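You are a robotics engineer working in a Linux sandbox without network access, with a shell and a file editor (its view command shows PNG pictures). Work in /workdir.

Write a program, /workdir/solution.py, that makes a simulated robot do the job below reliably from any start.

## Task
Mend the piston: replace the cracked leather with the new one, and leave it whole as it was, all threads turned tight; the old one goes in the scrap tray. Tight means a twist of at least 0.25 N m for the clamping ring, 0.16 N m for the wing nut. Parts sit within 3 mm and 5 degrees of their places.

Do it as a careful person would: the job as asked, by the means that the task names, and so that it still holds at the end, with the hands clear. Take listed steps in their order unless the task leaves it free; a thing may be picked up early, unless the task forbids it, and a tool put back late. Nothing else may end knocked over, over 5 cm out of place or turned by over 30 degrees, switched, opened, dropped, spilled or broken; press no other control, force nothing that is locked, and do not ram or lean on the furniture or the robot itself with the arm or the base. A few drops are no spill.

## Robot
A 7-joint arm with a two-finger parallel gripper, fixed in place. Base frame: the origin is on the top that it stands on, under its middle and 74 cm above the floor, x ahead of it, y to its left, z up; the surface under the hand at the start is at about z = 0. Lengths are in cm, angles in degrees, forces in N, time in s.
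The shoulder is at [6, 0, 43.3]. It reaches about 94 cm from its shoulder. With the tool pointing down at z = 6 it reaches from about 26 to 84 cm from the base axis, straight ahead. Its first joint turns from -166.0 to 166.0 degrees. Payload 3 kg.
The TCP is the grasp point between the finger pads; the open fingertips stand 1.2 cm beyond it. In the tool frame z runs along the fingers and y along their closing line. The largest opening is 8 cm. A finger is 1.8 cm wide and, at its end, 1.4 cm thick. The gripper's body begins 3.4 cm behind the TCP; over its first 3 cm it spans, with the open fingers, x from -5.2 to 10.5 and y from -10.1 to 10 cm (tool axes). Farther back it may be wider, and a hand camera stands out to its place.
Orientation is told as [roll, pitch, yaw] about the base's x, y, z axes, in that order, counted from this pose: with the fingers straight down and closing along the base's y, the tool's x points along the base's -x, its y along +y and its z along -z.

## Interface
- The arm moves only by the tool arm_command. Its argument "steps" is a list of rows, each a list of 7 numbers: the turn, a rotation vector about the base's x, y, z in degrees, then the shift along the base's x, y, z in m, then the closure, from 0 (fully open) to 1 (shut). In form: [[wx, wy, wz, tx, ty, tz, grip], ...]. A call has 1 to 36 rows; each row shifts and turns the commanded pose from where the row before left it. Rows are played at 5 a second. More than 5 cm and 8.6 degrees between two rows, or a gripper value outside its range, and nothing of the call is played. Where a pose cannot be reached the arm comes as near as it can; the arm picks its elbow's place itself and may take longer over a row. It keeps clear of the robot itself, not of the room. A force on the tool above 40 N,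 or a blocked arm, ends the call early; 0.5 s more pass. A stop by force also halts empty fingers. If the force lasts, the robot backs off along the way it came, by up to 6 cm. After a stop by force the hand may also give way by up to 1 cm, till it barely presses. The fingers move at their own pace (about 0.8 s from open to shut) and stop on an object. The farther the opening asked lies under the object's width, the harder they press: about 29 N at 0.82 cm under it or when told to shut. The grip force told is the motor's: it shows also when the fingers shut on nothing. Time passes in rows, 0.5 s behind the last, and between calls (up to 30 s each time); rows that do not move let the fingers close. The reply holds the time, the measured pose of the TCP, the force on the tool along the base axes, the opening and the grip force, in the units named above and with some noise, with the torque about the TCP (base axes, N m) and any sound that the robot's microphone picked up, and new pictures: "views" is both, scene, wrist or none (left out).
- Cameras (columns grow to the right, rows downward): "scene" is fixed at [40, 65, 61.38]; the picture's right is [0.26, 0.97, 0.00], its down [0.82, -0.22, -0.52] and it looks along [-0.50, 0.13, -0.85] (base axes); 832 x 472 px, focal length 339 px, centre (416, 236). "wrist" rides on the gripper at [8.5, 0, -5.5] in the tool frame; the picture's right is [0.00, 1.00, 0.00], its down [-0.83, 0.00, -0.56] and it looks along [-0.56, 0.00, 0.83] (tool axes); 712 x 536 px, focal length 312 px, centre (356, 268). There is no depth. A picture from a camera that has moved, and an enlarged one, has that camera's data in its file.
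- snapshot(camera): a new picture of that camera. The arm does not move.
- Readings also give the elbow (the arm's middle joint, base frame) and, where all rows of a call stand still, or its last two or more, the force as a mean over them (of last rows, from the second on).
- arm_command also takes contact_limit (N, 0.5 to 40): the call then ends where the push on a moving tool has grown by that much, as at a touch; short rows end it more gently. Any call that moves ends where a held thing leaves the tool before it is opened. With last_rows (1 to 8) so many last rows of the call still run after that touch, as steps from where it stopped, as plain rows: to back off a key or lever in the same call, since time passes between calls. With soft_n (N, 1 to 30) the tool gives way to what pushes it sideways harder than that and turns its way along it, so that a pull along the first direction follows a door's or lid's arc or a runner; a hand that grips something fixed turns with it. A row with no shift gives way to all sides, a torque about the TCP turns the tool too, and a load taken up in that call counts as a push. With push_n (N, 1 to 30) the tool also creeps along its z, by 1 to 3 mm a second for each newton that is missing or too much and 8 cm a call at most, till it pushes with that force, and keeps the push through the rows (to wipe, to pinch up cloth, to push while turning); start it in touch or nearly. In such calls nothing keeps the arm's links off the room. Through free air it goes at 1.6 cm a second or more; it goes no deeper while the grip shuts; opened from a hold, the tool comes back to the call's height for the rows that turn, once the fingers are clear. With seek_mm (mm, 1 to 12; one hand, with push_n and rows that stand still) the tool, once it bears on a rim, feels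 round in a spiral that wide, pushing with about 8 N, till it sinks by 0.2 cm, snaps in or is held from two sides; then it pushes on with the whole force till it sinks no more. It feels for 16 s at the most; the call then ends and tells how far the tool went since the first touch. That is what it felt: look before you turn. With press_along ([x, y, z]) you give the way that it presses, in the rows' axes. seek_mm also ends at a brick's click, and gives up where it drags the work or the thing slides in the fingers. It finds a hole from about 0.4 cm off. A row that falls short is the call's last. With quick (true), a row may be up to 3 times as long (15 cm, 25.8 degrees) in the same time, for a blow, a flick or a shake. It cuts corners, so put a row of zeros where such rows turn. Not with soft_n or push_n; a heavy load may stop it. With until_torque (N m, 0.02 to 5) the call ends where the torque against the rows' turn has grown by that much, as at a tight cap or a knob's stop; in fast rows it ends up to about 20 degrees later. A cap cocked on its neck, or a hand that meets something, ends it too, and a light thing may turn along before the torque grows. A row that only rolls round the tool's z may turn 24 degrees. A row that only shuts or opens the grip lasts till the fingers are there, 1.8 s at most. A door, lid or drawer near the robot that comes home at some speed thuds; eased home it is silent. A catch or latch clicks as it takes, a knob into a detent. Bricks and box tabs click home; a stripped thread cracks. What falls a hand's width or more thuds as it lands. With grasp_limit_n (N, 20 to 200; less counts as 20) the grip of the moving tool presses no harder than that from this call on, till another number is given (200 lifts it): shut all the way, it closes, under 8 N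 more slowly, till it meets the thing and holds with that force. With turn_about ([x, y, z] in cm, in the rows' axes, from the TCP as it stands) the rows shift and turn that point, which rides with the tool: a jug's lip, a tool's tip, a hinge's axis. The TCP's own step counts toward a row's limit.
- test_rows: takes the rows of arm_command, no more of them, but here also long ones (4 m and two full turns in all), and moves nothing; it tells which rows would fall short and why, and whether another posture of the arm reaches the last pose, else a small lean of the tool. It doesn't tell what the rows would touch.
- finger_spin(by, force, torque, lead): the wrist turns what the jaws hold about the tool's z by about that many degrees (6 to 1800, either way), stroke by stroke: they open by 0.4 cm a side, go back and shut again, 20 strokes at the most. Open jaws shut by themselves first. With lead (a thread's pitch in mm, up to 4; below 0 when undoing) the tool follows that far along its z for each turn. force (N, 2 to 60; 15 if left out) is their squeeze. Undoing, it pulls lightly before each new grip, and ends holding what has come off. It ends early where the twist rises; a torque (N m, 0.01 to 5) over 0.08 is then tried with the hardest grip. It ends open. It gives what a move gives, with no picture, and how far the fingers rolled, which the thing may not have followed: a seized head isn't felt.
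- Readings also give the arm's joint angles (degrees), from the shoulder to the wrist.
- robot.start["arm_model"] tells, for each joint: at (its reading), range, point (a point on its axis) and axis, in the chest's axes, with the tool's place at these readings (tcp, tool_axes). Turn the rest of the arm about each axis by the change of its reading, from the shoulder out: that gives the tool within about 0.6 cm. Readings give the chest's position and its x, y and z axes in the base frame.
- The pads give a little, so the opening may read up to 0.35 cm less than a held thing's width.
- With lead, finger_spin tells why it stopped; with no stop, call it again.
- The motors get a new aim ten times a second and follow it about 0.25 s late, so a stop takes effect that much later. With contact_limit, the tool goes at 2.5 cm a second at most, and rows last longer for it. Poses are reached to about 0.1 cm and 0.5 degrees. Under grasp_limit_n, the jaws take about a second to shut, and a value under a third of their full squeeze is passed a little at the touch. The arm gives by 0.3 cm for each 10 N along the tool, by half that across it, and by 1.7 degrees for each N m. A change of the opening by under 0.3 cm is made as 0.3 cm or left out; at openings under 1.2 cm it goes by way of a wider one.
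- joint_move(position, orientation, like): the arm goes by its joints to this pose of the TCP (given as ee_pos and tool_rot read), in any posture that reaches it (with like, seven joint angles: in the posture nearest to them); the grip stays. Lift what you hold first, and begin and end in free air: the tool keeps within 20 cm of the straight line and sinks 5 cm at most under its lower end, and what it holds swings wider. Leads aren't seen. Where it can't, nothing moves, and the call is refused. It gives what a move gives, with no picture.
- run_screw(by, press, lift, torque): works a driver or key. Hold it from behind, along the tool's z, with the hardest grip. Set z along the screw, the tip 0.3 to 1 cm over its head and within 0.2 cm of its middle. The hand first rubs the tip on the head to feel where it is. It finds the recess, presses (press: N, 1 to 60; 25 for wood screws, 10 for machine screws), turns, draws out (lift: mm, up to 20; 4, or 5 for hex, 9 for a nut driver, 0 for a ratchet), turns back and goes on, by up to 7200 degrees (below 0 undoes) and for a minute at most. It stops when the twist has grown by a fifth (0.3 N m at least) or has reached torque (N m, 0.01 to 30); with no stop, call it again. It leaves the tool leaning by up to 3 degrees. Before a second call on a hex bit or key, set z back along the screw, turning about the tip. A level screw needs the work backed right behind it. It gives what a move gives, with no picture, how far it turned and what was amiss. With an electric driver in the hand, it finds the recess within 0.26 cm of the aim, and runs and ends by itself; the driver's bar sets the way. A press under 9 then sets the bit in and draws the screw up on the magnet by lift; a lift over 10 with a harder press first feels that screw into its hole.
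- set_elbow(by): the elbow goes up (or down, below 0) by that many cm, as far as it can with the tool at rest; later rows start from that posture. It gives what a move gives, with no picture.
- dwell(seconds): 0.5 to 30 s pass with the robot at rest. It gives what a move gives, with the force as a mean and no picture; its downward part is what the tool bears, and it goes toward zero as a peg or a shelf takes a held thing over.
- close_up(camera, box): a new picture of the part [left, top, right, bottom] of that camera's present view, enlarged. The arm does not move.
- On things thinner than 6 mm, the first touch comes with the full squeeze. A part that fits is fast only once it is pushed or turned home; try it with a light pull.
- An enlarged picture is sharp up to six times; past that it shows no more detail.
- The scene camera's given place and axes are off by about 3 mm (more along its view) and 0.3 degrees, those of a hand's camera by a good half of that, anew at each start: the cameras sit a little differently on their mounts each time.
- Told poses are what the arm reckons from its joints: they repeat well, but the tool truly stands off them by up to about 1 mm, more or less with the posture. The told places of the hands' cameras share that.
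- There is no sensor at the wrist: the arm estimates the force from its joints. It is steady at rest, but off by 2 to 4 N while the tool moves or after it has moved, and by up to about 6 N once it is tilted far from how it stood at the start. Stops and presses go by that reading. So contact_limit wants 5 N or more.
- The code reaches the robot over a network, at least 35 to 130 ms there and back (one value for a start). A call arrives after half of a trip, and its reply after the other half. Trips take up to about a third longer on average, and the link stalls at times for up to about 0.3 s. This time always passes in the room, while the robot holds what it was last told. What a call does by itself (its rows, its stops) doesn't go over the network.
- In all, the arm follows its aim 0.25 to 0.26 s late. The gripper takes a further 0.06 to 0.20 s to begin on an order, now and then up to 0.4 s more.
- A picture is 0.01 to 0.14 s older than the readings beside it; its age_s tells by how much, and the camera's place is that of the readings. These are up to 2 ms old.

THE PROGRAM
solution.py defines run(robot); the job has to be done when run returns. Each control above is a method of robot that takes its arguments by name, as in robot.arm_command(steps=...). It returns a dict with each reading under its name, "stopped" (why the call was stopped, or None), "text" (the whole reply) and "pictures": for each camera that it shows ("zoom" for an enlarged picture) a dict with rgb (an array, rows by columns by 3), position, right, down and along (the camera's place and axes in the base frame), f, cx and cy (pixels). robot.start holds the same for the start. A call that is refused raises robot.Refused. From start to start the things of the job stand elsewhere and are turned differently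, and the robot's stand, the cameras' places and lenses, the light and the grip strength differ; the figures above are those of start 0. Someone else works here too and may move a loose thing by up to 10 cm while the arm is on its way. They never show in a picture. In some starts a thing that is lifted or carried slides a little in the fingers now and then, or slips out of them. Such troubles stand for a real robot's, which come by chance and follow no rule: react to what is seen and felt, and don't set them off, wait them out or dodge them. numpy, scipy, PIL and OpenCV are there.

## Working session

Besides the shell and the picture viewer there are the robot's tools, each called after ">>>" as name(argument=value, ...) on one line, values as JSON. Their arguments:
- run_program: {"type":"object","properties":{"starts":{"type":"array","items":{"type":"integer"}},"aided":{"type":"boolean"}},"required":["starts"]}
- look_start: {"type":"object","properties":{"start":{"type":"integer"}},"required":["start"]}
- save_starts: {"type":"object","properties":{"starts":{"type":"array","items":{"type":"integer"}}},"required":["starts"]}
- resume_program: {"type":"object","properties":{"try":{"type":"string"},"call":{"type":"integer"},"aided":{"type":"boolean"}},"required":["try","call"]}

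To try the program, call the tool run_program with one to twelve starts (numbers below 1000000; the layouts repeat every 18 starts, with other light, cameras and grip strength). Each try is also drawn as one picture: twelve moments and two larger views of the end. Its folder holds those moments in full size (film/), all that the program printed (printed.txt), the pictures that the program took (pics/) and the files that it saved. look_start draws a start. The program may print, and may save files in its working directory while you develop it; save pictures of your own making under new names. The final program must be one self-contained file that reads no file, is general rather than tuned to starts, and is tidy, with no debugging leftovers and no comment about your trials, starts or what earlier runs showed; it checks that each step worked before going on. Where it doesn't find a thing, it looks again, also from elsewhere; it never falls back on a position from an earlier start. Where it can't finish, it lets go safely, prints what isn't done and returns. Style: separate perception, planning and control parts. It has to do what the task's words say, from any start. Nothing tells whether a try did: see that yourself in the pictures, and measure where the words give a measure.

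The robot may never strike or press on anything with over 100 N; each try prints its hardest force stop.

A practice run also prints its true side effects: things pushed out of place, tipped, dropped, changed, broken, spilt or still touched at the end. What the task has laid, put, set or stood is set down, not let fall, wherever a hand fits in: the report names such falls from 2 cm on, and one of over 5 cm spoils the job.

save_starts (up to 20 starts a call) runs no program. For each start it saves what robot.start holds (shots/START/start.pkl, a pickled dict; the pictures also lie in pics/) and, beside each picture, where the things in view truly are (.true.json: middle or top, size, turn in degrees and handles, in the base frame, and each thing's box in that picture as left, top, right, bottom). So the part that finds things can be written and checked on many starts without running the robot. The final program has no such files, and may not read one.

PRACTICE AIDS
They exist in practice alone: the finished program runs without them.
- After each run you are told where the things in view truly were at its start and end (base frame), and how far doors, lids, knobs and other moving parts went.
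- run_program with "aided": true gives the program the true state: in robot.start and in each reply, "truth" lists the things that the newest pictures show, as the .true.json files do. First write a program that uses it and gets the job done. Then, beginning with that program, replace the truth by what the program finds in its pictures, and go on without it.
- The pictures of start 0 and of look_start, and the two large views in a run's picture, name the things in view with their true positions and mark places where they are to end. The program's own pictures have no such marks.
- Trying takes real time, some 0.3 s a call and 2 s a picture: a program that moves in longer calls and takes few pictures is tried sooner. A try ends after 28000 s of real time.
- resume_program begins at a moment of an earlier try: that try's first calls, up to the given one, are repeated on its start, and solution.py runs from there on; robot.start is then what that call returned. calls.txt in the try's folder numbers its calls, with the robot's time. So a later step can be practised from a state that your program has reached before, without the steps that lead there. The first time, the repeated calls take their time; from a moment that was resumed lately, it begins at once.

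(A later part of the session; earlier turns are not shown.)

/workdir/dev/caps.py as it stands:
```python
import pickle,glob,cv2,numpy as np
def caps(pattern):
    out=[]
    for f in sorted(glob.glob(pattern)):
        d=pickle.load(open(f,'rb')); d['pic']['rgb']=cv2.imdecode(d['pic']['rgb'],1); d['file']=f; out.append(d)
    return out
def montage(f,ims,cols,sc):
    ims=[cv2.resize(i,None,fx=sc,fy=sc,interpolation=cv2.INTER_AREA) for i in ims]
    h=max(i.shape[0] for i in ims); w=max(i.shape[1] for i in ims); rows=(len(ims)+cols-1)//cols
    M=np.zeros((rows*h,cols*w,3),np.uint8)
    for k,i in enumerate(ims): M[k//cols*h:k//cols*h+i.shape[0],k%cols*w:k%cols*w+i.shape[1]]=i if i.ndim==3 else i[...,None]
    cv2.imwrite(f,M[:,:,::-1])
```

```bash
cd /workdir; cat src/e_control.py src/f_job.py
```

```text
# ----------------------------------------------------------------------------------------------
# Control
# ----------------------------------------------------------------------------------------------

class Setback(Exception):
    """A step went wrong in a way that allows another attempt."""


class Slipped(Setback):
    """The held part has left the fingers."""


class Arm:
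    """Moves the tool and the fingers, and keeps track of the pose that the robot has been told."""

    def __init__(self, robot, kinematics):
        self.robot, self.reading = robot, robot.start
        self.closure = float(np.clip(1 - self.opening / FULL_OPENING, 0, 1))
        self.held_width = None
        self._aim_at_tool(kinematics.bearing(self.tool.position) - self.reading["joint angles"][6])

    @property
    def tool(self):
        axes = Rotation.from_euler("xyz", self.reading["tool_rot"], degrees=True).as_matrix() @ FINGERS_DOWN
        return Pose(np.array(self.reading["ee_pos"], float), axes)

    @property
    def opening(self):
        return self.reading["gripper_width"]

    @property
    def twist(self):
        """The twist about the vertical with which the work resists being screwed down."""
        return self.reading["moment"][2]

    def stance(self, point=TCP):
        return Stance(self.aim.outward(point), self.heading, self.tilt)

    def _aim_at_tool(self, near_heading):
        self.aim = self.tool
        _, closing, fingers = self.aim.axes.T
        heading = math.degrees(math.atan2(-closing[0], closing[1]))
        self.heading = heading + 360 * round((near_heading - heading) / 360)
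        self.tilt = math.degrees(math.atan2(-fingers @ direction(heading), -fingers[2]))

    def _play(self, rows, **options):
        self.reading = self.robot.arm_command(steps=[[*map(float, row), self.closure] for row in rows], **options)
        return self.reading["stopped"]

    def _check_hold(self, stop):
        if self.held_width and ("left the tool" in (stop or "") or self.opening < 0.6 * self.held_width):
            self.held_width = None
            raise Slipped("the part slipped from the fingers")

    def move(self, goal, point=TCP, step=3.0, rate=8.0, **options):
        """Goes straight to a stance, by so many cm and degrees a row. Tells why it stopped early, if it did."""
        start, origin = self.stance(point), self.aim
        angle = math.hypot(goal.heading - start.heading, goal.tilt - start.tilt)
        length = np.linalg.norm(goal.position - start.position)
        count = max(math.ceil(max(length / step, angle / rate)), 1)
        tools = [origin] + [start.toward(goal, share).tool(point) for share in np.linspace(0, 1, count + 1)]
        rows = [(*Rotation.from_matrix(b.axes @ a.axes.T).as_rotvec(degrees=True), *(b.position - a.position) / 100)
                for a, b in zip(tools, tools[1:])]
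        stop = None
        while rows and not stop:
            stop, rows = self._play(rows[:36], **options), rows[36:]
        if not stop:
            self.aim, self.heading, self.tilt = tools[-1], goal.heading, goal.tilt
        elif "line" in stop and angle < 0.5:
            way = (goal.position - start.position) / length
            self.aim = Pose(origin.position + way * ((self.tool.position - origin.position) @ way), tools[-1].axes)
        else:
            self._aim_at_tool((start.heading + goal.heading) / 2)
        self._check_hold(stop)
        return stop

    def move_freely(self, goal, point=TCP, **options):
        """A move through free air, which also corrects what is known of the commanded pose."""
        stop = self.move(goal, point, **options)
        if stop:
            raise Setback(f"the arm was held up: {stop}")
        tool = self.tool
        miss = np.r_[tool.position - self.aim.position,
                     Rotation.from_matrix(tool.axes @ self.aim.axes.T).as_rotvec(degrees=True)]
        self.aim = self.aim.nudged(0.5 * miss)

    def lower(self, z, point=TCP, step=0.25):
        """Goes down until it touches or the point is at that height. Tells the point's height then."""
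        self.move(self.stance(point).at(z), point, step=step, contact_limit=5)
        return self.tool.outward(point)[2]

    def rise(self, height):
        """Goes up, and stops where something holds it back."""
        if self.move(self.stance().raised(height), step=0.5, contact_limit=12):
            raise Setback("something held the hand back as it rose")

    def feel_for_hole(self):
        stop = self._play([(0,) * 6] * 3, push_n=6, seek_mm=3, press_along=[0, 0, -1])
        self._aim_at_tool(self.heading)
        self._check_hold(stop)

    def open(self, width=FULL_OPENING):
        self.held_width = None
        self.closure = float(np.clip(1 - width / FULL_OPENING, 0, 1))
        self._work_fingers()

    def grip(self, width):
        """Shuts the fingers. Tells whether they hold something of that width."""
        self.closure = 1.0
        self._work_fingers()
        self.held_width = self.opening if abs(self.opening - width) < 0.35 else None
        return self.held_width is not None

    def _work_fingers(self):
        if self._play([(0,) * 6]):
            self._aim_at_tool(self.heading)

    def comes_up(self):
        """Pulls lightly at what is gripped. Tells whether it is free; if not, the pull is let off again."""
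        start, height = self.stance(), self.tool.position[2]
        self.move(start.raised(0.4))
        if self.tool.position[2] - height > 0.22:
            return True
        self.move(start)
        return False


class Eye:
    """Takes pictures with the hand camera."""

    def __init__(self, robot, arm):
        self.robot, self.arm = robot, arm
        self.mount = np.zeros(6)
        self.first = Picture(robot.start["pictures"]["wrist"], arm.tool, arm.opening, self.mount)
        self.wood = self.first.wood

    def _picture(self, shot):
        return Picture(shot, self.arm.tool, self.arm.opening, self.mount, self.wood)

    def wide(self):
        picture = self._picture(self.robot.snapshot(camera="wrist")["pictures"]["wrist"])
        self.wood = picture.wood
        return picture

    def close(self, point, radius):
        """An enlarged picture of what lies within the radius of a point."""
        frame = np.array(self.first.colour.shape[1::-1])
        seen_from_first = self.first.tool.outward(self.arm.tool.inward(point))
        half = frame / 2 * np.clip(2 * radius * self.first.scale(seen_from_first) / frame[1], 1 / 6, 1)
        centre = np.clip(self.first.project(seen_from_first), half, frame - half)
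        box = [int(side) for side in (*(centre - half), *(centre + half))]
        return self._picture(self.robot.close_up(camera="wrist", box=box)["pictures"]["zoom"])


# ----------------------------------------------------------------------------------------------
# The job
# ----------------------------------------------------------------------------------------------

@dataclass(frozen=True)
class Thread:
    pitch: float
    entry: float        # height of the part's underside where the thread takes
    arc: float          # turn of one stroke
    rate: float         # degrees a row while it runs freely
    twist: float        # what it is tightened to: the twist asked, and a margin for the reading

    @property
    def lead(self):
        return self.pitch * self.arc / 360


@dataclass(frozen=True, eq=False)
class Part:
    name: str
    shape: Shape
    seat: float         # height of its underside on the finished piston
    width: float        # opening of the fingers that hold it
    grip: float         # height of the TCP over its underside
    tilt: float = 0.0   # a tilted hand lets the rod pass in front of the palm
    setback: float = 0.0
    thread: Thread = None
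    lowest: float = 0.0  # below this height it is gripped higher up, clear of what is round it

    @property
    def point(self):
        """The middle of its underside in the tool's frame, when it is held."""
        return np.array([-self.setback, 0.0, -self.grip]) @ tool_axes(0.0, self.tilt)

    @property
    def clear_width(self):
        return min(2 * self.shape.radius + 1.7, FULL_OPENING)


NUT = Part("wing nut", NUT_SHAPE, 11.8, 1.95, 1.4, thread=Thread(0.15, 12.7, 180.0, 18.0, 0.45))
WEIGHT = Part("valve weight", WEIGHT_SHAPE, 9.7, 4.0, 1.4)
RUBBER = Part("valve rubber", RUBBER_SHAPE, 9.2, 5.3, 1.25)
RING = Part("clamping ring", RING_SHAPE, 6.4, 4.85, 2.3, 40.0, 0.1, Thread(0.2, 7.2, 90.0, 8.0, 0.55), lowest=7.2)
OLD_LEATHER = Part("cracked leather", OLD_LEATHER_SHAPE, 6.0, 5.65, 1.8, 40.0, 0.3)
NEW_LEATHER = replace(OLD_LEATHER, name="new leather", shape=NEW_LEATHER_SHAPE)

ROD_TOP = 13.4
OVER_ROD = ROD_TOP + 0.8
OVERVIEW = 38.0
SURE = 0.6
ATTEMPTS = 6


class Job:
    """The steps of the repair. Each starts from what it sees, so it can be tried again."""

    def __init__(self, robot):
        self.kinematics = Kinematics(robot.start)
        self.arm = Arm(robot, self.kinematics)
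        self.eye = Eye(robot, self.arm)
        self.planner = Planner(self.kinematics)
        self.piston = self.tray = self.carried = self.lean_heading = None
        self.lying = {}

    def steps(self):
        steps = [("find the piston, the tray and the new leather", self.look_over, ())]
        steps += [(f"take off the {part.name}", self.take_off, (part,)) for part in (NUT, WEIGHT, RUBBER, RING)]
        steps += [("put the cracked leather in the scrap tray", self.scrap, (OLD_LEATHER,))]
        steps += [(f"fit the {part.name}", self.fit, (part,)) for part in (NEW_LEATHER, RING, RUBBER, WEIGHT, NUT)]
        return steps + [("clear the hand", self.withdraw, ())]

    def attempt(self, step, arguments):
        trouble = None
        for _ in range(ATTEMPTS):
            try:
                if trouble:
                    self.free_hand()
                return step(*arguments)
            except Setback as setback:
                trouble = setback
        raise Unfinished(str(trouble))

    # Moving about

    def travel(self, goal, point=TCP):
        load = self.carried.shape.radius if self.carried else 0.0
        for stance in self.planner.way(self.arm.stance(point), goal, point, self.arm.opening, load):
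            here = self.arm.stance(point)
            if stance is goal or np.linalg.norm(stance.position - here.position) > 0.5:
                self.arm.move_freely(stance, point)

    def rise_clear(self, z):
        height = z - self.arm.stance().position[2]
        if height > 0:
            self.arm.rise(height)

    def near_rod(self):
        return self.piston is not None and apart(self.arm.tool.position, self.piston.position) < 6

    def free_hand(self):
        """Sets down what is carried, lets go of anything else and lifts the hand off it."""
        part = self.carried if self.arm.held_width else None
        self.carried = part
        if part:
            self.rise_clear(part.grip + (OVER_ROD if self.near_rod() else 4.0))
            self.park(part)
        else:
            self.arm.open(FULL_OPENING if self.near_rod() else min(self.arm.opening + 1.0, FULL_OPENING))
            self.rise_clear(17.0 if self.near_rod() else 7.0)

    def withdraw(self):
        self.rise_clear(17.0)
        self.arm.move_freely(self.arm.stance().at(30.0))

    # Looking

    def view(self, place, z=OVERVIEW):
        """A wide picture from above a place, or from as near to it as the arm comes with ease."""
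        bearing = self.kinematics.bearing(place)
        reach = np.clip(apart(place, self.kinematics.shoulder), 36.0, 66.0)
        self.travel(Stance(at_height(self.kinematics.shoulder + reach * direction(bearing), z), bearing, 20.0))
        return self.eye.wide()

    def viewpoints(self, piston):
        ahead = Pose.upright(piston, self.kinematics.bearing(piston))
        return ahead.outward(np.array([(2.0, 0, 0), (8, 18, 0), (22, 0, 0), (2, -20, 0)]))

    def views(self, first=None):
        """Pictures from above the place where a thing was, then from all round the piston."""
        if first is not None:
            yield self.view(first, 26.0)
        for place in self.viewpoints(self.piston.position):
            yield self.view(place)

    def find_piston(self):
        scan = (self.view(self.kinematics.shoulder + 42 * direction(bearing)) for bearing in (20, 65, -25, -70, 110))
        for picture in itertools.chain([self.eye.first], scan):
            pose, quality = locate(picture, PISTON, picture.on_plane(picture.centre * (1, 0.75), 0.0), 50)
            if quality > SURE:
                picture = self.view(self.viewpoints(pose.position)[0])
                pose, quality = locate(picture, PISTON, pose.position, 6)
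                if quality > SURE:
                    return pose, picture
        raise Setback("the piston is not to be seen")

    def find_tray(self, pictures):
        for picture in pictures:
            tray, quality = locate_tray(picture, picture.on_plane(picture.centre, 0.0), 36)
            if quality > 0.7:
                self.tray = tray
                self.planner.note_tray(tray)
                return
        raise Setback("the scrap tray is not to be seen")

    def find(self, part, pictures):
        for picture in pictures:
            pose, quality = locate(picture, part.shape.surrounded(WOOD), picture.on_plane(picture.centre, 0.0), 30)
            if quality > SURE:
                return self.note(part, pose)
        raise Setback(f"the {part.name} is not to be seen")

    def note(self, part, pose):
        self.lying[part] = pose
        self.planner.note(part.name, pose.position, part.shape.radius, part.shape.height)

    def look_over(self):
        self.piston, picture = self.find_piston()
        self.planner.note_piston(self.piston.position)
        pictures = [picture] + [self.view(place) for place in self.viewpoints(self.piston.position)[1:]]
        self.planner.survey = Survey(pictures, self.piston.position)
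        self.find_tray(itertools.chain(pictures, self.views()))
        self.find(NEW_LEATHER, itertools.chain(pictures, self.views()))
        self.lean_heading = self.planner.tilted_stroke(self.on_axis(RING.lowest), RING.tilt, RING.point,
                                                       RING.thread.arc + 40) + 20
        self.measure_piston()

    def measure_piston(self):
        """Finds the piston's axis, the way its wings stand, and how the camera sits on the hand."""
        def picture_from(z, heading, tilt):
            self.travel(Stance(self.on_axis(z), heading, tilt))
            return self.eye.close(self.on_axis(10.7), 4.8)

        pictures = [picture_from(18.0, self.lean_heading, RING.tilt)]
        self.piston, quality = locate(pictures[0], STACK, self.piston.position, 1.5)
        if quality < SURE:
            raise Setback("the piston does not look as it should")
        start = self.planner.half_turn(self.piston.position, self.piston.yaw)
        pictures += [picture_from(z, start + turned, 0.0) for z, turned in ((16.5, 180), (18.0, 90), (16.5, 0))]
        self.arm.lower(13.4, step=0.5)
        pictures.append(self.eye.close(self.on_axis(11.5), 4.0))
        self.rise_clear(16.5)
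        self.piston, self.eye.mount = calibrate(pictures, self.piston)

    def on_axis(self, z):
        return self.piston.position + z * UP

    def on_rod(self, part):
        """The part's pose, if it is seen on the piston's rod."""
        self.travel(Stance(self.on_axis(17.0), self.arm.heading if self.near_rod() else self.lean_heading, 0.0))
        top = part.thread.entry + 0.2 if part.thread else part.seat + 0.4
        picture = self.eye.close(self.on_axis(part.seat + 1.0), 4.5)
        pose, quality = locate_on_rod(picture, part.shape, self.piston.position, np.arange(part.seat - 0.3, top, 0.06))
        return pose if quality > SURE else None

    def held_point(self, part):
        """Where the middle of the carried part's underside is in the tool's frame, and how far the part leans."""
        expected = Pose.upright(self.arm.tool.outward(part.point), self.arm.heading)
        picture = self.eye.close(expected.outward(part.shape.middle), part.shape.radius + 1.2)
        pose, quality = locate_held(picture, part.shape, expected)
        return (self.arm.tool.inward(pose.position), pose.lean) if quality > 0.5 else (part.point, 0.0)

    # Taking parts off the piston and putting them on

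    def stroke_stance(self, part, pose, screwing_on):
        """The stance in which the hand takes hold of a part that is on the rod."""
        if part.tilt:
            heading = self.lean_heading - (part.thread.arc / 2 if part.thread else 0.0)
        else:
            heading = self.planner.half_turn(pose.position, pose.yaw if part.shape.winged else self.piston.yaw)
        if screwing_on and part.thread:
            heading += part.thread.arc
        return Stance(self.on_axis(max(pose.position[2] - self.piston.position[2], part.lowest)), heading, part.tilt)

    def take_hold(self, part, stance):
        self.arm.open(part.clear_width)
        self.travel(stance.at(OVER_ROD + 0.6), part.point)
        if self.arm.lower(stance.position[2], part.point, step=0.5) > stance.position[2] + 0.3:
            raise Setback(f"the hand met something on its way to the {part.name}")
        self.arm.move_freely(stance, part.point)
        self.close_on(part)

    def close_on(self, part):
        if not self.arm.grip(part.width):
            raise Setback(f"the fingers did not get hold of the {part.name}")

    def regrip(self, part, z, heading):
        self.arm.open(part.clear_width)
        self.arm.move_freely(Stance(self.on_axis(max(z, part.lowest)), heading, part.tilt), part.point,
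                             rate=part.thread.rate)
        zero = self.arm.twist
        self.close_on(part)
        return zero

    def lift_off(self, part, pose):
        self.take_hold(part, self.stroke_stance(part, pose, False))
        if part.thread:
            self.unscrew(part, pose.position[2])
        self.carried = part
        self.rise_clear(OVER_ROD + part.grip + 0.4)

    def unscrew(self, part, z):
        thread, start = part.thread, self.arm.heading
        while z < thread.entry + 6 * thread.lead:
            stance = self.arm.stance(part.point)
            if self.arm.move(replace(stance.raised(thread.lead), heading=start + thread.arc), part.point,
                             rate=thread.rate):
                raise Setback(f"the {part.name} does not turn")
            if self.arm.comes_up():
                return
            z += thread.lead
            self.regrip(part, min(z, thread.entry), start)
        raise Setback(f"the {part.name} does not come off")

    def slide_on(self, part):
        """Brings the carried part down the rod as far as it goes without turning."""
        rest = self.on_axis(part.thread.entry if part.thread else part.seat)
        stance = self.stroke_stance(part, Pose(rest, self.piston.axes), True).at(OVER_ROD + 0.4)
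        self.travel(stance, part.point)
        for _ in range(2):
            point, lean = self.held_point(part)
            if lean > 5 or np.linalg.norm(point - part.point) > 0.7:
                raise Setback(f"the {part.name} sits badly in the fingers")
            self.arm.move_freely(stance.at(OVER_ROD), point)
            for _ in range(4):
                if self.arm.lower(rest[2] - 0.8, point) < rest[2] + 0.3:
                    return
                self.arm.feel_for_hole()
            self.rise_clear(OVER_ROD + part.grip + 0.4)
            self.arm.move_freely(stance, part.point)
        raise Setback(f"the {part.name} does not go over the rod")

    def screw_down(self, part, z):
        """Turns the gripped part down its thread, from this height, until it is tight."""
        thread, zero = part.thread, self.arm.twist
        end, press = self.arm.heading - thread.arc, 0.1
        while z > part.seat - 6 * thread.lead:
            rate = thread.rate if z > part.seat + 2.5 * thread.lead else 3.0
            while self.arm.heading > end + 1:
                stance = self.arm.stance(part.point)
                drop = thread.pitch * (stance.heading - end) / 360 + press
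                goal = replace(stance.raised(-drop), heading=end)
                if self.arm.move(goal, part.point, rate=rate, until_torque=0.45) and self.tighten(part, zero):
                    return
            if press and self.arm.comes_up():
                self.carried = part
                raise Setback(f"the {part.name} has not taken its thread")
            z, press = z - thread.lead, 0.0
            zero = self.regrip(part, max(z, part.seat), self.arm.heading + thread.arc)
        raise Setback(f"the {part.name} does not come tight")

    def tighten(self, part, zero):
        """Turns on in small steps. Tells whether the twist, read at rest, came up to the mark twice."""
        reached = 0
        for _ in range(36):
            stance = self.arm.stance(part.point)
            self.arm.move(replace(stance, heading=stance.heading - (0.5 if reached else 1.0)), part.point)
            reached += self.arm.twist - zero > part.thread.twist
            if reached == 2:
                return True
        return False

    # Parts on the table

    def table_stance(self, part, pose):
        headings = self.planner.headings(pose.position, 7.5)
        if part.shape.winged:
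            headings = [yaw for yaw in pose.yaw + span(360, 180) if headings[0] - 10 <= yaw <= headings[-1] + 10]
        stances = [Stance(pose.position, heading, part.tilt) for heading in headings]
        return self.planner.choose(stances, part.point, part.clear_width, (part.name,),
                                   0.002 * np.abs(np.array(headings) - self.lean_heading))

    def park(self, part):
        for place in self.planner.parking_places(self.piston.position)[:60:4]:
            stance = self.table_stance(part, Pose.upright(place, self.piston.yaw))
            if stance:
                break
        else:
            raise Unfinished(f"there is no room to put down the {part.name}")
        self.travel(stance.raised(4.0), part.point)
        point, _ = self.held_point(part)
        if self.arm.lower(-1.0, point, step=0.3) > 0.8:
            self.planner.note(f"something at {place.round()}", place, 4.0, 3.0)
            raise Setback(f"something is in the way of the {part.name}")
        self.note(part, Pose.upright(at_height(self.arm.tool.outward(point), 0), stance.heading))
        self.release()
        self.arm.rise(4.0)

    def release(self, by=1.2):
        self.carried = None
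        self.arm.open(min(self.arm.opening + by, FULL_OPENING))

    def pick_up(self, part):
        for _ in range(4):
            if part not in self.lying:
                self.find(part, self.views())
            stance = self.table_stance(part, self.lying[part])
            if not stance:
                raise Setback(f"the hand cannot get at the {part.name}")
            self.arm.open(part.clear_width)
            self.travel(stance.raised(4.0), part.point)
            picture = self.eye.close(stance.position + part.shape.middle, part.shape.radius + 2.0)
            pose, quality = locate(picture, part.shape, stance.position, 1.5)
            turned = (pose.yaw - stance.heading + 90) % 180 - 90 if part.shape.winged else 0.0
            if quality > SURE:
                self.note(part, pose)
                if abs(turned) < 15:
                    break
            else:
                self.find(part, self.views(self.lying.pop(part).position))
        else:
            raise Setback(f"the {part.name} is never where it was seen")
        self.arm.move_freely(Stance(pose.position + 3.0 * UP, stance.heading + turned, part.tilt), part.point)
        if self.arm.lower(0.6, part.point, step=0.5) > 0.9 or self.arm.lower(0.0, part.point, step=0.2) > 0.25:
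            raise Setback(f"the hand met something on its way to the {part.name}")
        self.close_on(part)
        self.carried = part
        self.planner.forget(part.name)
        del self.lying[part]
        self.arm.rise(3.5)

    def tray_stance(self, part):
        """A stance for laying the part in the tray; the hand is tilted less, to clear the tray's rim."""
        places = self.tray.outward(grid(span(2.4, 1.2), span(1.4, 1.4), [TRAY_FLOOR + 0.6]).reshape(-1, 3))
        stances = [Stance(place, heading, tilt) for place in places for tilt in (18.0, 24.0, 30.0)
                   for heading in self.planner.headings(place, 12)]
        costs = np.array([0.12 * apart(stance.position, self.tray.position) + 0.02 * (part.tilt - stance.tilt)
                          + 0.001 * abs(stance.heading - self.lean_heading) for stance in stances])
        stance = self.planner.choose(stances, part.point, part.width + 0.7, (), costs, enough=1.0)
        if not stance:
            raise Setback("the hand cannot get at the scrap tray")
        return stance

    def lay_in_tray(self, part):
        stance = self.tray_stance(part)
        self.travel(replace(stance, position=stance.position + 9 * direction(stance.heading) + 15 * UP), part.point)
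        self.find_tray(itertools.chain([self.eye.wide()], self.views(self.tray.position)))
        stance = self.tray_stance(part)
        self.travel(stance.raised(3.5), part.point)
        if self.arm.lower(-0.8, part.point, step=0.3) > stance.position[2] + 1.1:
            raise Setback("the hand met something over the scrap tray")
        self.release(0.6)
        self.arm.rise(5.0)

    def in_tray(self, part):
        self.find_tray(self.views(self.tray.position))
        picture = self.eye.close(self.tray.position, 10.0)
        pose, quality = locate(picture, part.shape, at_height(self.tray.position, TRAY_FLOOR), 4.5)
        return quality > SURE and (np.abs(self.tray.inward(pose.position)[:2]) < TRAY_HALF - 2.5).all()

    # The steps

    def take_off(self, part):
        pose = self.on_rod(part)
        if pose:
            self.lift_off(part, pose)
            self.park(part)
        elif part not in self.lying:
            self.find(part, self.views())

    def scrap(self, part):
        pose = self.on_rod(part)
        if pose:
            self.lift_off(part, pose)
        elif self.in_tray(part):
            return
        else:
            self.pick_up(part)
        self.lay_in_tray(part)
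        if not self.in_tray(part):
            raise Setback(f"the {part.name} is not in the tray")

    def fit(self, part):
        pose = None if part in self.lying else self.on_rod(part)
        if not pose:
            self.pick_up(part)
            self.slide_on(part)
            self.carried = None
        elif part.thread:
            self.take_hold(part, self.stroke_stance(part, pose, True))
        if part.thread:
            self.screw_down(part, pose.position[2] if pose else part.thread.entry)
        self.arm.open(part.clear_width)
        self.rise_clear(17.0)
        pose = self.on_rod(part)
        if not pose or abs(pose.position[2] - self.on_axis(part.seat)[2]) > 0.25:
            raise Setback(f"the {part.name} is not on its seat")


def run(robot):
    job = Job(robot)
    steps = job.steps()
    for index, (_, step, arguments) in enumerate(steps):
        try:
            job.attempt(step, arguments)
        except (Unfinished, robot.Refused) as trouble:
            print(f"Stopped because {trouble}. Not done: " + "; ".join(name for name, _, _ in steps[index:]) + ".")
            with contextlib.suppress(Setback, Unfinished, robot.Refused):
                job.free_hand()
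            return
    print("The piston has its new leather, and the cracked one is in the scrap tray.")
```

```bash
cd /workdir; cat dev/hook.py dev/lib.py; cat runs/019_start1/log.txt | cut -c1-220 | head -120; ls runs/019_start1
```

```text
# ---- development hook
import pickle as _pk, time as _time, traceback as _tb
_log=open('log.txt','w'); _T={}; _S=dict(n=0,call=0,job=None,shot=None)
def _p(*a): print(*a,file=_log); _log.flush()
def _r(x,n=2): return np.round(np.array(x,float),n).tolist()
def _tr(name):
    t=_T.get(name)
    return '' if not t or 'centre' not in t else f"{t['centre']} yaw {t.get('yaw')} tilt {t.get('tilt')}"
class _Proxy:
    def __init__(s,r): s.r=r; s.start=r.start; s.Refused=r.Refused; s._truth(r.start)
    def _truth(s,rep):
        job=_S['job']
        for t in rep.get('truth',[]):
            o=_T.get(t['name']); c=lambda t:np.array(t.get('centre',t.get('top')),float)
            busy=job and job.arm.closure==1 and np.linalg.norm(c(t)-job.arm.tool.position)<25 and t['name']==_S.get('part')
            if o and not busy and np.linalg.norm(c(o)-c(t))>0.6: _p('  !!MOVED',t['name'],c(o),'->',c(t),'tilt',t.get('tilt'))
            _T[t['name']]=t
    def __getattr__(s,name):
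        def f(**kw):
            rep=getattr(s.r,name)(**kw); _S['call']+=1; s._truth(rep)
            if 'ee_pos' in rep and name!='snapshot':
                import sys
                fr=sys._getframe(1); st=[]
                while fr and len(st)<4:
                    if fr.f_code.co_name not in ('_play','g','move','_work_fingers','attempt','run','_run'): st.append(fr.f_code.co_name)
                    fr=fr.f_back
                x=''; t=_T.get(_S.get('part'))
                if t and 'centre' in t and kw.get('steps') and kw['steps'][0][6]==1:
                    R=Rotation.from_euler('xyz',rep['tool_rot'],degrees=True).as_matrix()@FINGERS_DOWN
                    x=f"held {_r(R.T@(np.array(t['centre'])-rep['ee_pos']))} z{t['centre'][2]} y{t['yaw']} t{t['tilt']}"
                snd=[l for l in rep['text'].split('\n') if 'sound' in l or 'heard' in l]
                _p(_S['call'],'<'.join(st[:3]),'t',rep['t'],rep['ee_pos'],rep['tool_rot'],'F',rep['contact_force'],'Mz',rep['moment'][2],'w',rep['gripper_width'],x,(rep['stopped'] or '')[8:70],*snd)
            else: _S['shot']=rep['pictures'].get('zoom') or rep['pictures'].get('wrist')
            return rep
        return f
_pinit=Picture.__init__
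def _init(s,shot,tool,opening,mount,wood=None):
    _pinit(s,shot,tool,opening,mount,wood); s._src=(shot,opening,wood); s._truth=dict(_T); s._call=_S['call']
Picture.__init__=_init
def _wrap(name):
    fn=globals()[name]
    def g(picture,*a):
        t0=_time.process_time(); out=fn(picture,*a); pose,q=out[:2]
        nm='scrap tray' if name=='locate_tray' else next((p.name for p in (NUT,WEIGHT,RUBBER,RING,OLD_LEATHER,NEW_LEATHER) if hasattr(a[0],'faces') and p.shape.bodies==a[0].bodies and p.shape.faces==a[0].faces[:len(p.shape.faces)]),'piston')
        t=picture._truth.get(nm); e=''
        if t and 'centre' in t and nm!='scrap tray':
            e=f"err {_r(pose.outward(UP*t['size'][2]/2)-t['centre'])} true tilt {t['tilt']} yaw {t['yaw']}"
        _p(f'  SEE {name} {nm} q {q:.2f} at {_r(pose.position)} yaw {pose.yaw:.0f} lean {pose.lean:.1f} {e} pic {picture._call} {_time.process_time()-t0:.1f}s')
        shot=dict(picture._src[0]); shot['rgb']=cv2.imencode('.png',shot['rgb'])[1]
        job=_S['job']
        _pk.dump(dict(tag=name,name=nm,pic=shot,tool=(picture.tool.position,picture.tool.axes),opening=picture._src[1],wood=picture._src[2],mount=picture.mount,truth=picture._truth,
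                      found=(pose.position,pose.axes,q),piston=None if job.piston is None else job.piston.position,args=[(x.position,x.axes) if isinstance(x,Pose) else x for x in a if not isinstance(x,Shape)]),
                 open(f"cap_{picture._call:03d}_{name}_{nm.split()[-1] if 'leather' not in nm else nm.split()[0]}.pkl",'wb'))
        return out
    globals()[name]=g
for _n in [n for n in list(globals()) if n.startswith('locate')]: _wrap(_n)
_jinit=Job.__init__
def _ji(s,robot): _jinit(s,robot); _S['job']=s
Job.__init__=_ji
_att=Job.attempt
def _attempt(s,step,arguments):
    def g(*a):
        _S['part']=a[0].name if a else None; _p('STEP',step.__name__,_S['part'])
        return step(*a)
    _att(s,g,arguments)
    if not arguments and s.piston: _p('  piston',_r(s.piston.position),round(s.piston.yaw,1),'mount',_r(s.eye.mount),'lean',s.lean_heading)
Job.attempt=_attempt
_sinit=Setback.__init__
def _si(s,*a):
    _sinit(s,*a); _p('  !!SETBACK',*a,_tr(_S.get('part'))); print('setback',_S['call'],*a)
Setback.__init__=_si
_run=run
def run(robot):
    try: _run(_Proxy(robot))
    except Exception: _p(_tb.format_exc()); print(_tb.format_exc()[-900:])
import sys,glob; sys.path.insert(0,'/workdir/dev')
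from caps import *
for _f in sorted(glob.glob('/workdir/src/[a-z]_*.py')): exec(compile(open(_f).read(),_f,'exec'))
np.set_printoptions(precision=3,suppress=True,linewidth=200)
def mk(d,mount=np.zeros(6),wood=None):
    r=d['reading']; tool=Pose(np.array(r['ee_pos'],float),Rotation.from_euler('xyz',r['tool_rot'],degrees=True).as_matrix()@FINGERS_DOWN)
    p=Picture(d['pic'],tool,r['gripper_width'],mount,wood); p.rgb=d['pic']['rgb']; return p
def draw(p,shape,pose,im=None):
    im=p.rgb.copy() if im is None else im
    pts,n=outline(p,shape,pose); px=p.project(pose.outward(pts)); sh=p.shows(px)
    for (u,v),s in zip(px,sh): cv2.circle(im,(int(round(u*8)),int(round(v*8))),12,(0,255,0) if s else (255,0,255),-1,cv2.LINE_AA,3)
    return im
STEP look_over None
  SEE locate piston q 0.73 at [56.98, 12.88, 0.0] yaw 0 lean 0.0  pic 0 4.0s
1 move_freely<travel<view t 5.0 [32.1, 41.63, 38.04] [0.0, 0.0, 0.0] F [-1.2, 0.6, -1.6] Mz -0.02 w 8.0  
2 move_freely<travel<view t 8.4 [58.97, 13.38, 38.07] [0.1, 19.9, 14.4] F [-0.6, 2.0, -0.5] Mz 0.11 w 8.0  
3 move_freely<travel<view t 9.4 [58.94, 13.44, 37.96] [0.0, 19.8, 14.3] F [-0.5, 1.9, -0.4] Mz 0.16 w 8.0  
  SEE locate piston q 0.73 at [56.99, 12.96, 0.0] yaw -3 lean 0.0  pic 4 1.6s
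5 move_freely<travel<view t 13.5 [60.31, 32.42, 38.01] [0.2, 20.2, 30.7] F [-1.4, 1.8, -0.3] Mz -0.03 w 8.0  
6 move_freely<travel<view t 14.5 [60.3, 32.45, 37.97] [0.0, 20.2, 30.6] F [-1.9, 2.3, -0.7] Mz -0.03 w 8.0  
8 move_freely<travel<view t 16.8 [69.93, 16.23, 37.99] [0.1, 20.2, 14.3] F [-1.2, 3.6, -1.2] Mz 0.19 w 8.0  
9 move_freely<travel<view t 17.8 [69.92, 16.21, 37.98] [0.0, 20.1, 14.4] F [-1.4, 3.7, -1.1] Mz 0.2 w 8.0  
11 move_freely<travel<view t 20.4 [63.93, -5.86, 37.96] [-0.2, 20.0, -5.8] F [-1.0, 3.2, 1.3] Mz 0.07 w 8.0  
12 move_freely<travel<view t 21.5 [63.89, -5.97, 37.96] [-0.3, 20.1, -5.8] F [-1.0, 2.9, 0.8] Mz 0.06 w 8.0  
  SEE locate_tray scrap tray q 0.93 at [82.38, 13.34, 0.0] yaw 105 lean 0.0  pic 4 0.2s
  SEE locate new leather q 0.72 at [70.59, 4.94, 0.0] yaw 0 lean 0.0 err [-0.01, -0.16, -0.05] true tilt 0 yaw -84.0 pic 4 0.7s
14 move_freely<travel<picture_from t 25.2 [56.97, 12.95, 37.97] [-0.3, 39.9, 34.9] F [-1.4, 2.7, -1.1] Mz 0.22 w 8.0  
15 move_freely<travel<picture_from t 27.4 [57.01, 12.92, 18.09] [0.3, 40.0, 35.4] F [-1.0, 2.8, -1.2] Mz 0.2 w 8.0  
  SEE locate piston q 0.76 at [57.02, 13.04, 0.0] yaw 0 lean 0.0  pic 16 0.4s
17 move_freely<travel<picture_from t 32.5 [56.97, 13.08, 16.5] [-0.1, -0.2, -179.7] F [-0.7, 2.2, -0.2] Mz 0.07 w 8.0  
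19 move_freely<travel<picture_from t 33.6 [56.96, 13.13, 17.98] [-0.1, -0.1, -179.9] F [-0.1, 1.5, -0.1] Mz -0.04 w 8.0  
20 move_freely<travel<picture_from t 36.8 [56.98, 13.17, 18.05] [0.0, -0.2, 89.7] F [-0.6, 2.1, 0.4] Mz -0.05 w 8.0  
22 move_freely<travel<picture_from t 40.3 [57.03, 13.02, 16.46] [0.2, 0.2, 0.0] F [0.2, 1.9, 0.5] Mz -0.01 w 8.0  
24 lower<measure_piston<look_over t 42.6 [56.96, 13.05, 13.36] [0.2, 0.2, 0.1] F [-0.8, 1.1, -0.5] Mz 0.06 w 8.0  
26 rise<rise_clear<measure_piston t 44.9 [57.0, 13.02, 16.49] [0.2, 0.2, 0.1] F [0.1, 2.7, -0.2] Mz -0.04 w 8.0  
  piston [56.98, 13.02, 0.09] 0.4 mount [0.03, -0.04, 0.0, 0.01, 0.02, -0.21] lean 35.27235175842965
STEP take_off wing nut
27 move_freely<travel<on_rod t 46.5 [56.98, 12.99, 17.09] [0.2, 0.2, 0.1] F [-0.1, 2.8, -0.9] Mz -0.09 w 8.0  
28 move_freely<travel<on_rod t 47.5 [56.99, 13.0, 17.08] [0.0, -0.3, 0.1] F [-0.3, 2.3, -0.9] Mz -0.05 w 8.0  
  SEE locate_on_rod wing nut q 0.75 at [56.76, 13.04, 12.17] yaw 0 lean 0.0 err [-0.24, 0.04, 0.37] true tilt 0 yaw 0.0 pic 29 0.1s
30 open<take_hold<lift_off t 48.7 [56.98, 13.01, 17.07] [0.0, -0.3, 0.1] F [-0.2, 2.4, -0.9] Mz -0.06 w 6.7  
31 move_freely<travel<take_hold t 49.8 [56.91, 13.08, 19.3] [0.0, -0.1, 0.1] F [-0.3, 1.8, -0.5] Mz -0.07 w 6.7  
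32 move_freely<travel<take_hold t 51.1 [57.0, 13.02, 16.23] [-0.1, 0.0, 0.5] F [-1.9, 1.9, 1.3] Mz -0.05 w 6.7  
33 lower<take_hold<lift_off t 53.1 [57.02, 13.04, 13.57] [-0.1, 0.0, 0.5] F [-0.4, 2.0, 0.9] Mz -0.03 w 6.7  
34 move_freely<take_hold<lift_off t 54.1 [57.01, 13.03, 13.58] [-0.1, 0.0, 0.5] F [-0.4, 2.0, 1.0] Mz -0.04 w 6.7  
35 grip<close_on<take_hold t 55.5 [57.03, 12.99, 13.6] [-0.1, 0.0, 0.5] F [-0.4, -0.4, 0.9] Mz -0.06 w 1.92 held [0.03, 0.01, 0.6] z13.0 y0.0 t0 
36 unscrew<lift_off<take_off t 58.3 [57.03, 12.95, 13.65] [-0.2, 0.1, -179.4] F [-0.2, 1.4, 0.2] Mz 0.01 w 1.95 held [-0.03, -0.05, 0.55] z13.1 y179.0 t0 
37 comes_up<unscrew<lift_off t 59.3 [57.02, 12.95, 13.65] [-0.2, 0.1, -179.6] F [4.0, 2.7, -10.1] Mz 0.03 w 1.95 held [-0.02, -0.05, 0.55] z13.1 y178.0 t0 
38 comes_up<unscrew<lift_off t 60.3 [57.02, 12.95, 13.65] [-0.2, 0.1, -179.6] F [-0.5, 1.5, -0.5] Mz 0.05 w 1.95 held [-0.02, -0.05, 0.55] z13.1 y178.0 t0 
39 open<regrip<unscrew t 61.5 [57.03, 12.98, 13.64] [0.0, 0.0, -179.6] F [-0.4, 1.4, 0.1] Mz 0.01 w 6.63  
40 move_freely<regrip<unscrew t 64.2 [57.05, 13.0, 13.74] [0.2, 0.1, 0.1] F [-0.3, 1.9, -0.1] Mz 0.0 w 6.63  
41 grip<close_on<regrip t 65.7 [57.05, 12.98, 13.74] [0.2, 0.1, 0.3] F [0.0, 1.5, 0.0] Mz -0.04 w 1.92 held [0.05, 0.02, 0.64] z13.1 y179.0 t0 
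42 unscrew<lift_off<take_off t 68.5 [56.97, 12.98, 13.8] [0.1, 0.1, -179.5] F [-1.3, -0.8, -2.1] Mz -0.03 w 1.92 held [0.03, -0.02, 0.6] z13.2 y-1.0 t0 
43 comes_up<unscrew<lift_off t 69.5 [56.97, 12.98, 13.8] [0.2, 0.1, -179.4] F [2.2, -1.4, -11.6] Mz -0.02 w 1.92 held [0.03, -0.02, 0.6] z13.2 y-1.0 t0 
44 comes_up<unscrew<lift_off t 70.4 [56.97, 12.98, 13.8] [0.2, 0.0, -179.5] F [-1.9, -2.4, -2.1] Mz -0.01 w 1.92 held [0.03, -0.02, 0.6] z13.2 y-1.0 t0 
45 open<regrip<unscrew t 71.8 [57.01, 13.0, 13.85] [0.1, 0.1, -179.3] F [-0.5, 1.0, -0.6] Mz 0.02 w 6.67  
46 move_freely<regrip<unscrew t 74.6 [57.03, 13.06, 13.87] [0.0, 0.2, 0.1] F [-0.1, 1.0, 0.6] Mz 0.09 w 6.67  
47 grip<close_on<regrip t 76.0 [57.0, 12.97, 13.87] [0.0, 0.1, 0.4] F [0.0, 0.4, 1.1] Mz 0.06 w 1.92 held [-0.0, 0.03, 0.67] z13.2 y-1.0 t0 
48 unscrew<lift_off<take_off t 78.9 [57.02, 12.94, 13.95] [0.0, 0.1, -179.3] F [-0.4, 1.8, -0.1] Mz -0.05 w 1.92 held [-0.02, -0.06, 0.75] z13.2 y180.0 t0 
49 comes_up<unscrew<lift_off t 79.9 [57.02, 12.94, 13.95] [0.0, 0.1, -179.4] F [4.0, 3.2, -10.3] Mz -0.02 w 1.92 held [-0.02, -0.06, 0.75] z13.2 y179.0 t0 
50 comes_up<unscrew<lift_off t 80.9 [57.02, 12.94, 13.95] [0.0, 0.0, -179.4] F [-0.2, 2.1, -1.1] Mz 0.0 w 1.92 held [-0.02, -0.06, 0.75] z13.2 y179.0 t0 
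51 open<regrip<unscrew t 82.1 [57.03, 12.95, 13.95] [0.0, 0.0, -179.4] F [-0.2, 2.1, -0.2] Mz -0.01 w 6.7  
52 move_freely<regrip<unscrew t 84.9 [57.06, 12.96, 13.97] [0.0, 0.0, 0.2] F [1.2, 1.8, 0.8] Mz 0.04 w 6.7  
53 grip<close_on<regrip t 86.3 [57.05, 12.96, 13.96] [0.0, 0.0, 0.7] F [1.3, 1.1, 1.0] Mz 0.0 w 1.92 held [0.05, 0.04, 0.76] z13.2 y180.0 t0 
54 unscrew<lift_off<take_off t 89.1 [56.98, 12.97, 14.03] [0.0, 0.0, -179.0] F [-1.4, -1.0, 0.3] Mz -0.08 w 1.92 held [0.02, -0.03, 0.73] z13.3 y0.0 t0 
55 comes_up<unscrew<lift_off t 90.1 [56.98, 12.97, 14.03] [0.0, 0.0, -179.0] F [1.7, -0.7, -6.3] Mz -0.09 w 1.92 held [0.02, -0.03, 0.73] z13.3 y0.0 t0 
56 comes_up<unscrew<lift_off t 91.1 [56.98, 12.97, 14.03] [0.1, 0.0, -179.0] F [-2.2, -1.8, 0.3] Mz -0.06 w 1.92 held [0.02, -0.03, 0.73] z13.3 y0.0 t0 
57 open<regrip<unscrew t 92.3 [57.01, 13.02, 14.08] [0.0, 0.1, -179.2] F [-1.3, 0.9, 0.1] Mz -0.09 w 6.67  
58 move_freely<regrip<unscrew t 95.1 [56.99, 13.06, 14.09] [0.1, -0.1, 0.6] F [0.7, 0.1, 0.2] Mz -0.04 w 6.67  
59 grip<close_on<regrip t 96.5 [56.99, 12.98, 14.09] [0.0, -0.1, 0.8] F [0.0, -0.4, -0.1] Mz -0.07 w 1.92 held [-0.01, 0.02, 0.79] z13.3 y0.0 t0 
60 unscrew<lift_off<take_off t 99.3 [57.02, 12.96, 14.17] [0.0, 0.0, -179.0] F [-0.3, 0.7, 0.5] Mz -0.1 w 1.92 held [-0.02, -0.04, 0.77] z13.4 y-180.0 t0 
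61 comes_up<unscrew<lift_off t 100.3 [57.02, 12.96, 14.17] [0.0, 0.0, -179.1] F [4.4, 2.1, -10.4] Mz -0.03 w 1.92 held [-0.02, -0.04, 0.77] z13.4 y-180.0 t0 
62 comes_up<unscrew<lift_off t 101.3 [57.02, 12.96, 14.17] [0.0, 0.0, -179.1] F [0.3, 1.2, -0.4] Mz -0.04 w 1.92 held [-0.02, -0.04, 0.77] z13.4 y-180.0 t0 
63 open<regrip<unscrew t 102.7 [57.02, 12.96, 14.17] [0.1, 0.0, -179.6] F [-0.1, 1.3, 0.0] Mz -0.08 w 6.7  
64 move_freely<regrip<unscrew t 105.5 [57.01, 13.05, 14.09] [-0.2, 0.0, 0.2] F [-0.1, 2.3, 0.9] Mz 0.05 w 6.7  
65 grip<close_on<regrip t 106.9 [57.02, 13.0, 14.08] [-0.3, 0.1, 0.5] F [-0.8, 1.0, 1.5] Mz 0.02 w 1.89 held [0.02, 0.0, 0.68] z13.4 y-180.0 t0 
66 unscrew<lift_off<take_off t 109.7 [57.0, 12.96, 14.12] [-0.1, 0.0, -179.0] F [-0.5, 0.1, 0.9] Mz 0.05 w 1.89 held [0.0, -0.04, 0.62] z13.5 y1.0 t0 
67 comes_up<unscrew<lift_off t 110.7 [57.0, 12.96, 14.12] [-0.1, 0.0, -179.1] F [3.8, 1.8, -10.0] Mz 0.1 w 1.89 held [0.0, -0.04, 0.62] z13.5 y1.0 t0 
68 comes_up<unscrew<lift_off t 111.7 [57.0, 12.96, 14.12] [0.0, 0.0, -179.1] F [-0.5, 0.9, -0.5] Mz 0.09 w 1.89 held [0.0, -0.04, 0.62] z13.5 y1.0 t0 
69 open<regrip<unscrew t 113.1 [57.0, 12.97, 14.12] [-0.1, 0.0, -179.1] F [-0.9, 1.5, 0.5] Mz 0.05 w 6.6  
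70 move_freely<regrip<unscrew t 115.9 [56.99, 12.98, 14.17] [0.2, -0.1, 0.4] F [0.9, 2.4, 0.2] Mz 0.02 w 6.6  
71 grip<close_on<regrip t 117.3 [56.97, 12.98, 14.16] [0.1, 0.0, 0.6] F [0.9, 1.9, 0.4] Mz 0.05 w 1.89 held [-0.03, 0.02, 0.66] z13.5 y1.0 t0 
72 unscrew<lift_off<take_off t 120.1 [57.05, 12.99, 14.25] [0.0, 0.1, -179.0] F [-0.4, -1.2, 0.7] Mz 0.03 w 1.89 held [-0.05, -0.01, 0.75] z13.5 y-179.0 t0 
73 comes_up<unscrew<lift_off t 121.1 [57.05, 12.99, 14.25] [0.0, 0.2, -179.4] F [6.6, 0.4, -10.3] Mz 0.03 w 1.89 held [-0.05, -0.01, 0.75] z13.5 y-180.0 t0 
74 comes_up<unscrew<lift_off t 122.1 [57.05, 12.99, 14.25] [0.1, 0.2, -179.4] F [2.7, -0.7, -0.6] Mz 0.01 w 1.89 held [-0.05, -0.01, 0.75] z13.5 y-180.0 t0 
75 open<regrip<unscrew t 123.3 [57.05, 13.04, 14.25] [0.0, 0.2, -179.3] F [0.2, 1.1, 0.2] Mz 0.01 w 6.63  
76 move_freely<regrip<unscrew t 126.1 [57.07, 13.03, 14.28] [0.1, 0.0, 0.3] F [0.6, 1.0, 0.2] Mz -0.03 w 6.63  
77 grip<close_on<regrip t 127.3 [57.06, 12.97, 14.27] [0.1, 0.0, 0.5] F [0.2, 0.3, 0.1] Mz -0.01 w 1.89 held [0.06, 0.03, 0.77] z13.5 y-179.0 t0 
78 unscrew<lift_off<take_off t 130.1 [56.99, 12.99, 14.34] [0.1, 0.0, -179.0] F [-0.1, -1.8, 0.9] Mz 0.08 w 1.89 held [0.01, -0.01, 0.74] z13.6 y1.0 t0 
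79 comes_up<unscrew<lift_off t 131.2 [56.99, 12.99, 14.34] [0.1, 0.0, -179.0] F [3.7, -0.7, -5.8] Mz 0.07 w 1.89 held [0.01, -0.01, 0.74] z13.6 y1.0 t0 
80 comes_up<unscrew<lift_off t 132.2 [56.99, 12.99, 14.34] [0.1, 0.0, -179.0] F [0.1, -1.8, 1.2] Mz 0.09 w 1.89 held [0.01, -0.01, 0.74] z13.6 y1.0 t0 
81 open<regrip<unscrew t 133.4 [56.98, 13.01, 14.36] [0.1, 0.1, -179.1] F [0.8, 1.8, 1.5] Mz 0.01 w 6.7  
82 move_freely<regrip<unscrew t 136.2 [57.0, 13.01, 14.27] [0.1, -0.1, 0.4] F [0.0, 1.7, -0.4] Mz -0.02 w 6.7  
83 grip<close_on<regrip t 137.4 [57.0, 12.97, 14.26] [0.0, -0.1, 0.6] F [-0.1, -0.1, -0.3] Mz -0.05 w 1.92 held [0.0, 0.03, 0.66] z13.6 y1.0 t0 
84 unscrew<lift_off<take_off t 140.2 [57.01, 12.96, 14.32] [0.0, 0.0, -178.8] F [0.3, -0.3, 0.3] Mz 0.13 w 1.89 held [-0.01, -0.04, 0.62] z13.7 y-178.0 t0 
85 comes_up<unscrew<lift_off t 141.1 [57.01, 12.95, 14.33] [0.0, 0.0, -179.1] F [3.9, 1.6, -10.2] Mz 0.14 w 1.89 held [-0.01, -0.05, 0.63] z13.7 y-179.0 t0 
86 comes_up<unscrew<lift_off t 142.1 [57.01, 12.95, 14.32] [0.0, 0.0, -179.1] F [1.2, 1.2, -3.9] Mz 0.15 w 1.89 held [-0.01, -0.05, 0.62] z13.7 y-179.0 t0 
87 open<regrip<unscrew t 143.3 [57.02, 13.01, 14.36] [-0.1, 0.1, -179.1] F [-0.4, 1.8, 0.3] Mz 0.1 w 6.63  
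88 move_freely<regrip<unscrew t 146.1 [57.0, 13.0, 14.23] [0.0, 0.2, 0.4] F [0.3, 0.6, 0.9] Mz 0.03 w 6.63  
89 grip<close_on<regrip t 147.5 [57.05, 12.98, 14.32] [-0.1, 0.2, 0.6] F [0.3, -0.5, 1.1] Mz 0.04 w 1.92 held [0.05, 0.02, 0.62] z13.7 y-179.0 t0 
90 unscrew<lift_off<take_off t 150.3 [57.0, 12.99, 14.34] [0.0, 0.1, -179.1] F [-1.6, 0.6, -0.2] Mz 0.03 w 1.92 held [-0.0, -0.01, 0.54] z13.8 y1.0 t0 
91 comes_up<unscrew<lift_off t 151.3 [57.0, 12.99, 14.35] [0.0, 0.1, -179.2] F [3.0, 1.7, -10.2] Mz 0.04 w 1.92 held [-0.0, -0.01, 0.55] z13.8 y1.0 t0 
92 comes_up<unscrew<lift_off t 152.3 [57.0, 12.99, 14.35] [0.1, 0.0, -179.2] F [-2.1, -1.3, -0.6] Mz 0.07 w 1.92 held [0.0, -0.01, 0.55] z13.8 y1.0 t0 
93 open<regrip<unscrew t 153.7 [57.01, 13.02, 14.37] [0.0, 0.1, -179.1] F [-0.7, 2.0, -0.7] Mz 0.08 w 6.63  
94 move_freely<regrip<unscrew t 156.6 [57.01, 13.03, 14.32] [0.0, -0.1, 0.4] F [-0.4, 3.2, 0.6] Mz 0.05 w 6.63  
95 grip<close_on<regrip t 158.0 [57.01, 12.98, 14.32] [-0.1, -0.1, 0.5] F [-0.4, 0.9, 0.9] Mz 0.02 w 1.92 held [0.01, 0.02, 0.52] z13.8 y1.0 t0 
96 unscrew<lift_off<take_off t 160.8 [57.03, 12.95, 14.38] [-0.1, -0.1, -179.1] F [-1.3, -1.6, 2.4] Mz -0.06 w 1.92 held [-0.03, -0.05, 0.58] z13.8 y-178.0 t0 
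97 comes_up<unscrew<lift_off t 161.8 [57.03, 12.94, 14.38] [-0.1, -0.1, -179.1] F [4.5, 1.3, -9.0] Mz -0.08 w 1.92 held [-0.03, -0.06, 0.58] z13.8 y-178.0 t0 
98 comes_up<unscrew<lift_off t 162.8 [57.03, 12.94, 14.38] [-0.1, -0.1, -179.2] F [0.1, 0.6, 1.5] Mz -0.03 w 1.92 held [-0.03, -0.06, 0.58] z13.8 y-179.0 t0 
99 open<regrip<unscrew t 164.0 [57.02, 12.97, 14.38] [-0.1, -0.1, -179.2] F [-0.4, 1.5, 1.5] Mz -0.04 w 6.7  
100 move_freely<regrip<unscrew t 166.8 [57.01, 13.02, 14.28] [-0.1, 0.0, 0.3] F [-1.2, 1.3, 0.6] Mz 0.01 w 6.7  
101 grip<close_on<regrip t 168.0 [57.01, 12.98, 14.28] [-0.1, 0.0, 0.6] F [-1.1, 0.8, 0.4] Mz -0.04 w 1.92 held [0.01, 0.02, 0.48] z13.8 y-179.0 t0 
102 unscrew<lift_off<take_off t 171.0 [57.02, 13.01, 14.36] [0.1, 0.2, -179.2] F [-0.2, 1.4, 1.1] Mz -0.05 w 1.92 held [-0.02, 0.01, 0.46] z13.9 y1.0 t0 
103 comes_up<unscrew<lift_off t 172.0 [57.0, 13.01, 14.74] [0.1, 0.1, -179.2] F [0.2, 1.8, -0.1] Mz -0.05 w 1.92 held [-0.0, 0.01, 0.44] z14.3 y1.0 t0 
104 rise<rise_clear<lift_off t 173.4 [57.01, 12.99, 16.12] [0.1, 0.2, -179.2] F [-1.1, 1.9, -1.0] Mz -0.05 w 1.92 held [-0.01, -0.01, 0.42] z15.7 y1.0 t0 
Traceback (most recent call last):
  File "solution.py", line 1360, in run
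    try: _run(_Proxy(robot))
         ~~~~^^^^^^^^^^^^^^^
  File "solution.py", line 1278, in run
    job.attempt(step, arguments)
    ~~~~~~~~~~~^^^^^^^^^^^^^^^^^
  File "solution.py", line 1351, in _attempt
    _att(s,g,arguments)
    ~~~~^^^^^^^^^^^^^^^
  File "solution.py", line 912, in attempt
    return step(*arguments)
  File "solution.py", line 1350, in g
    return step(*a)
  File "solution.py", line 1240, in take_off
    self.park(part)
    ~~~~~~~~~^^^^^^
calls.txt
cap_000_locate_piston.pkl
cap_004_locate_new.pkl
cap_004_locate_piston.pkl
cap_004_locate_tray_tray.pkl
cap_016_locate_piston.pkl
cap_029_locate_on_rod_nut.pkl
film
film.png
log.txt
pics
printed.txt
solution.py
```

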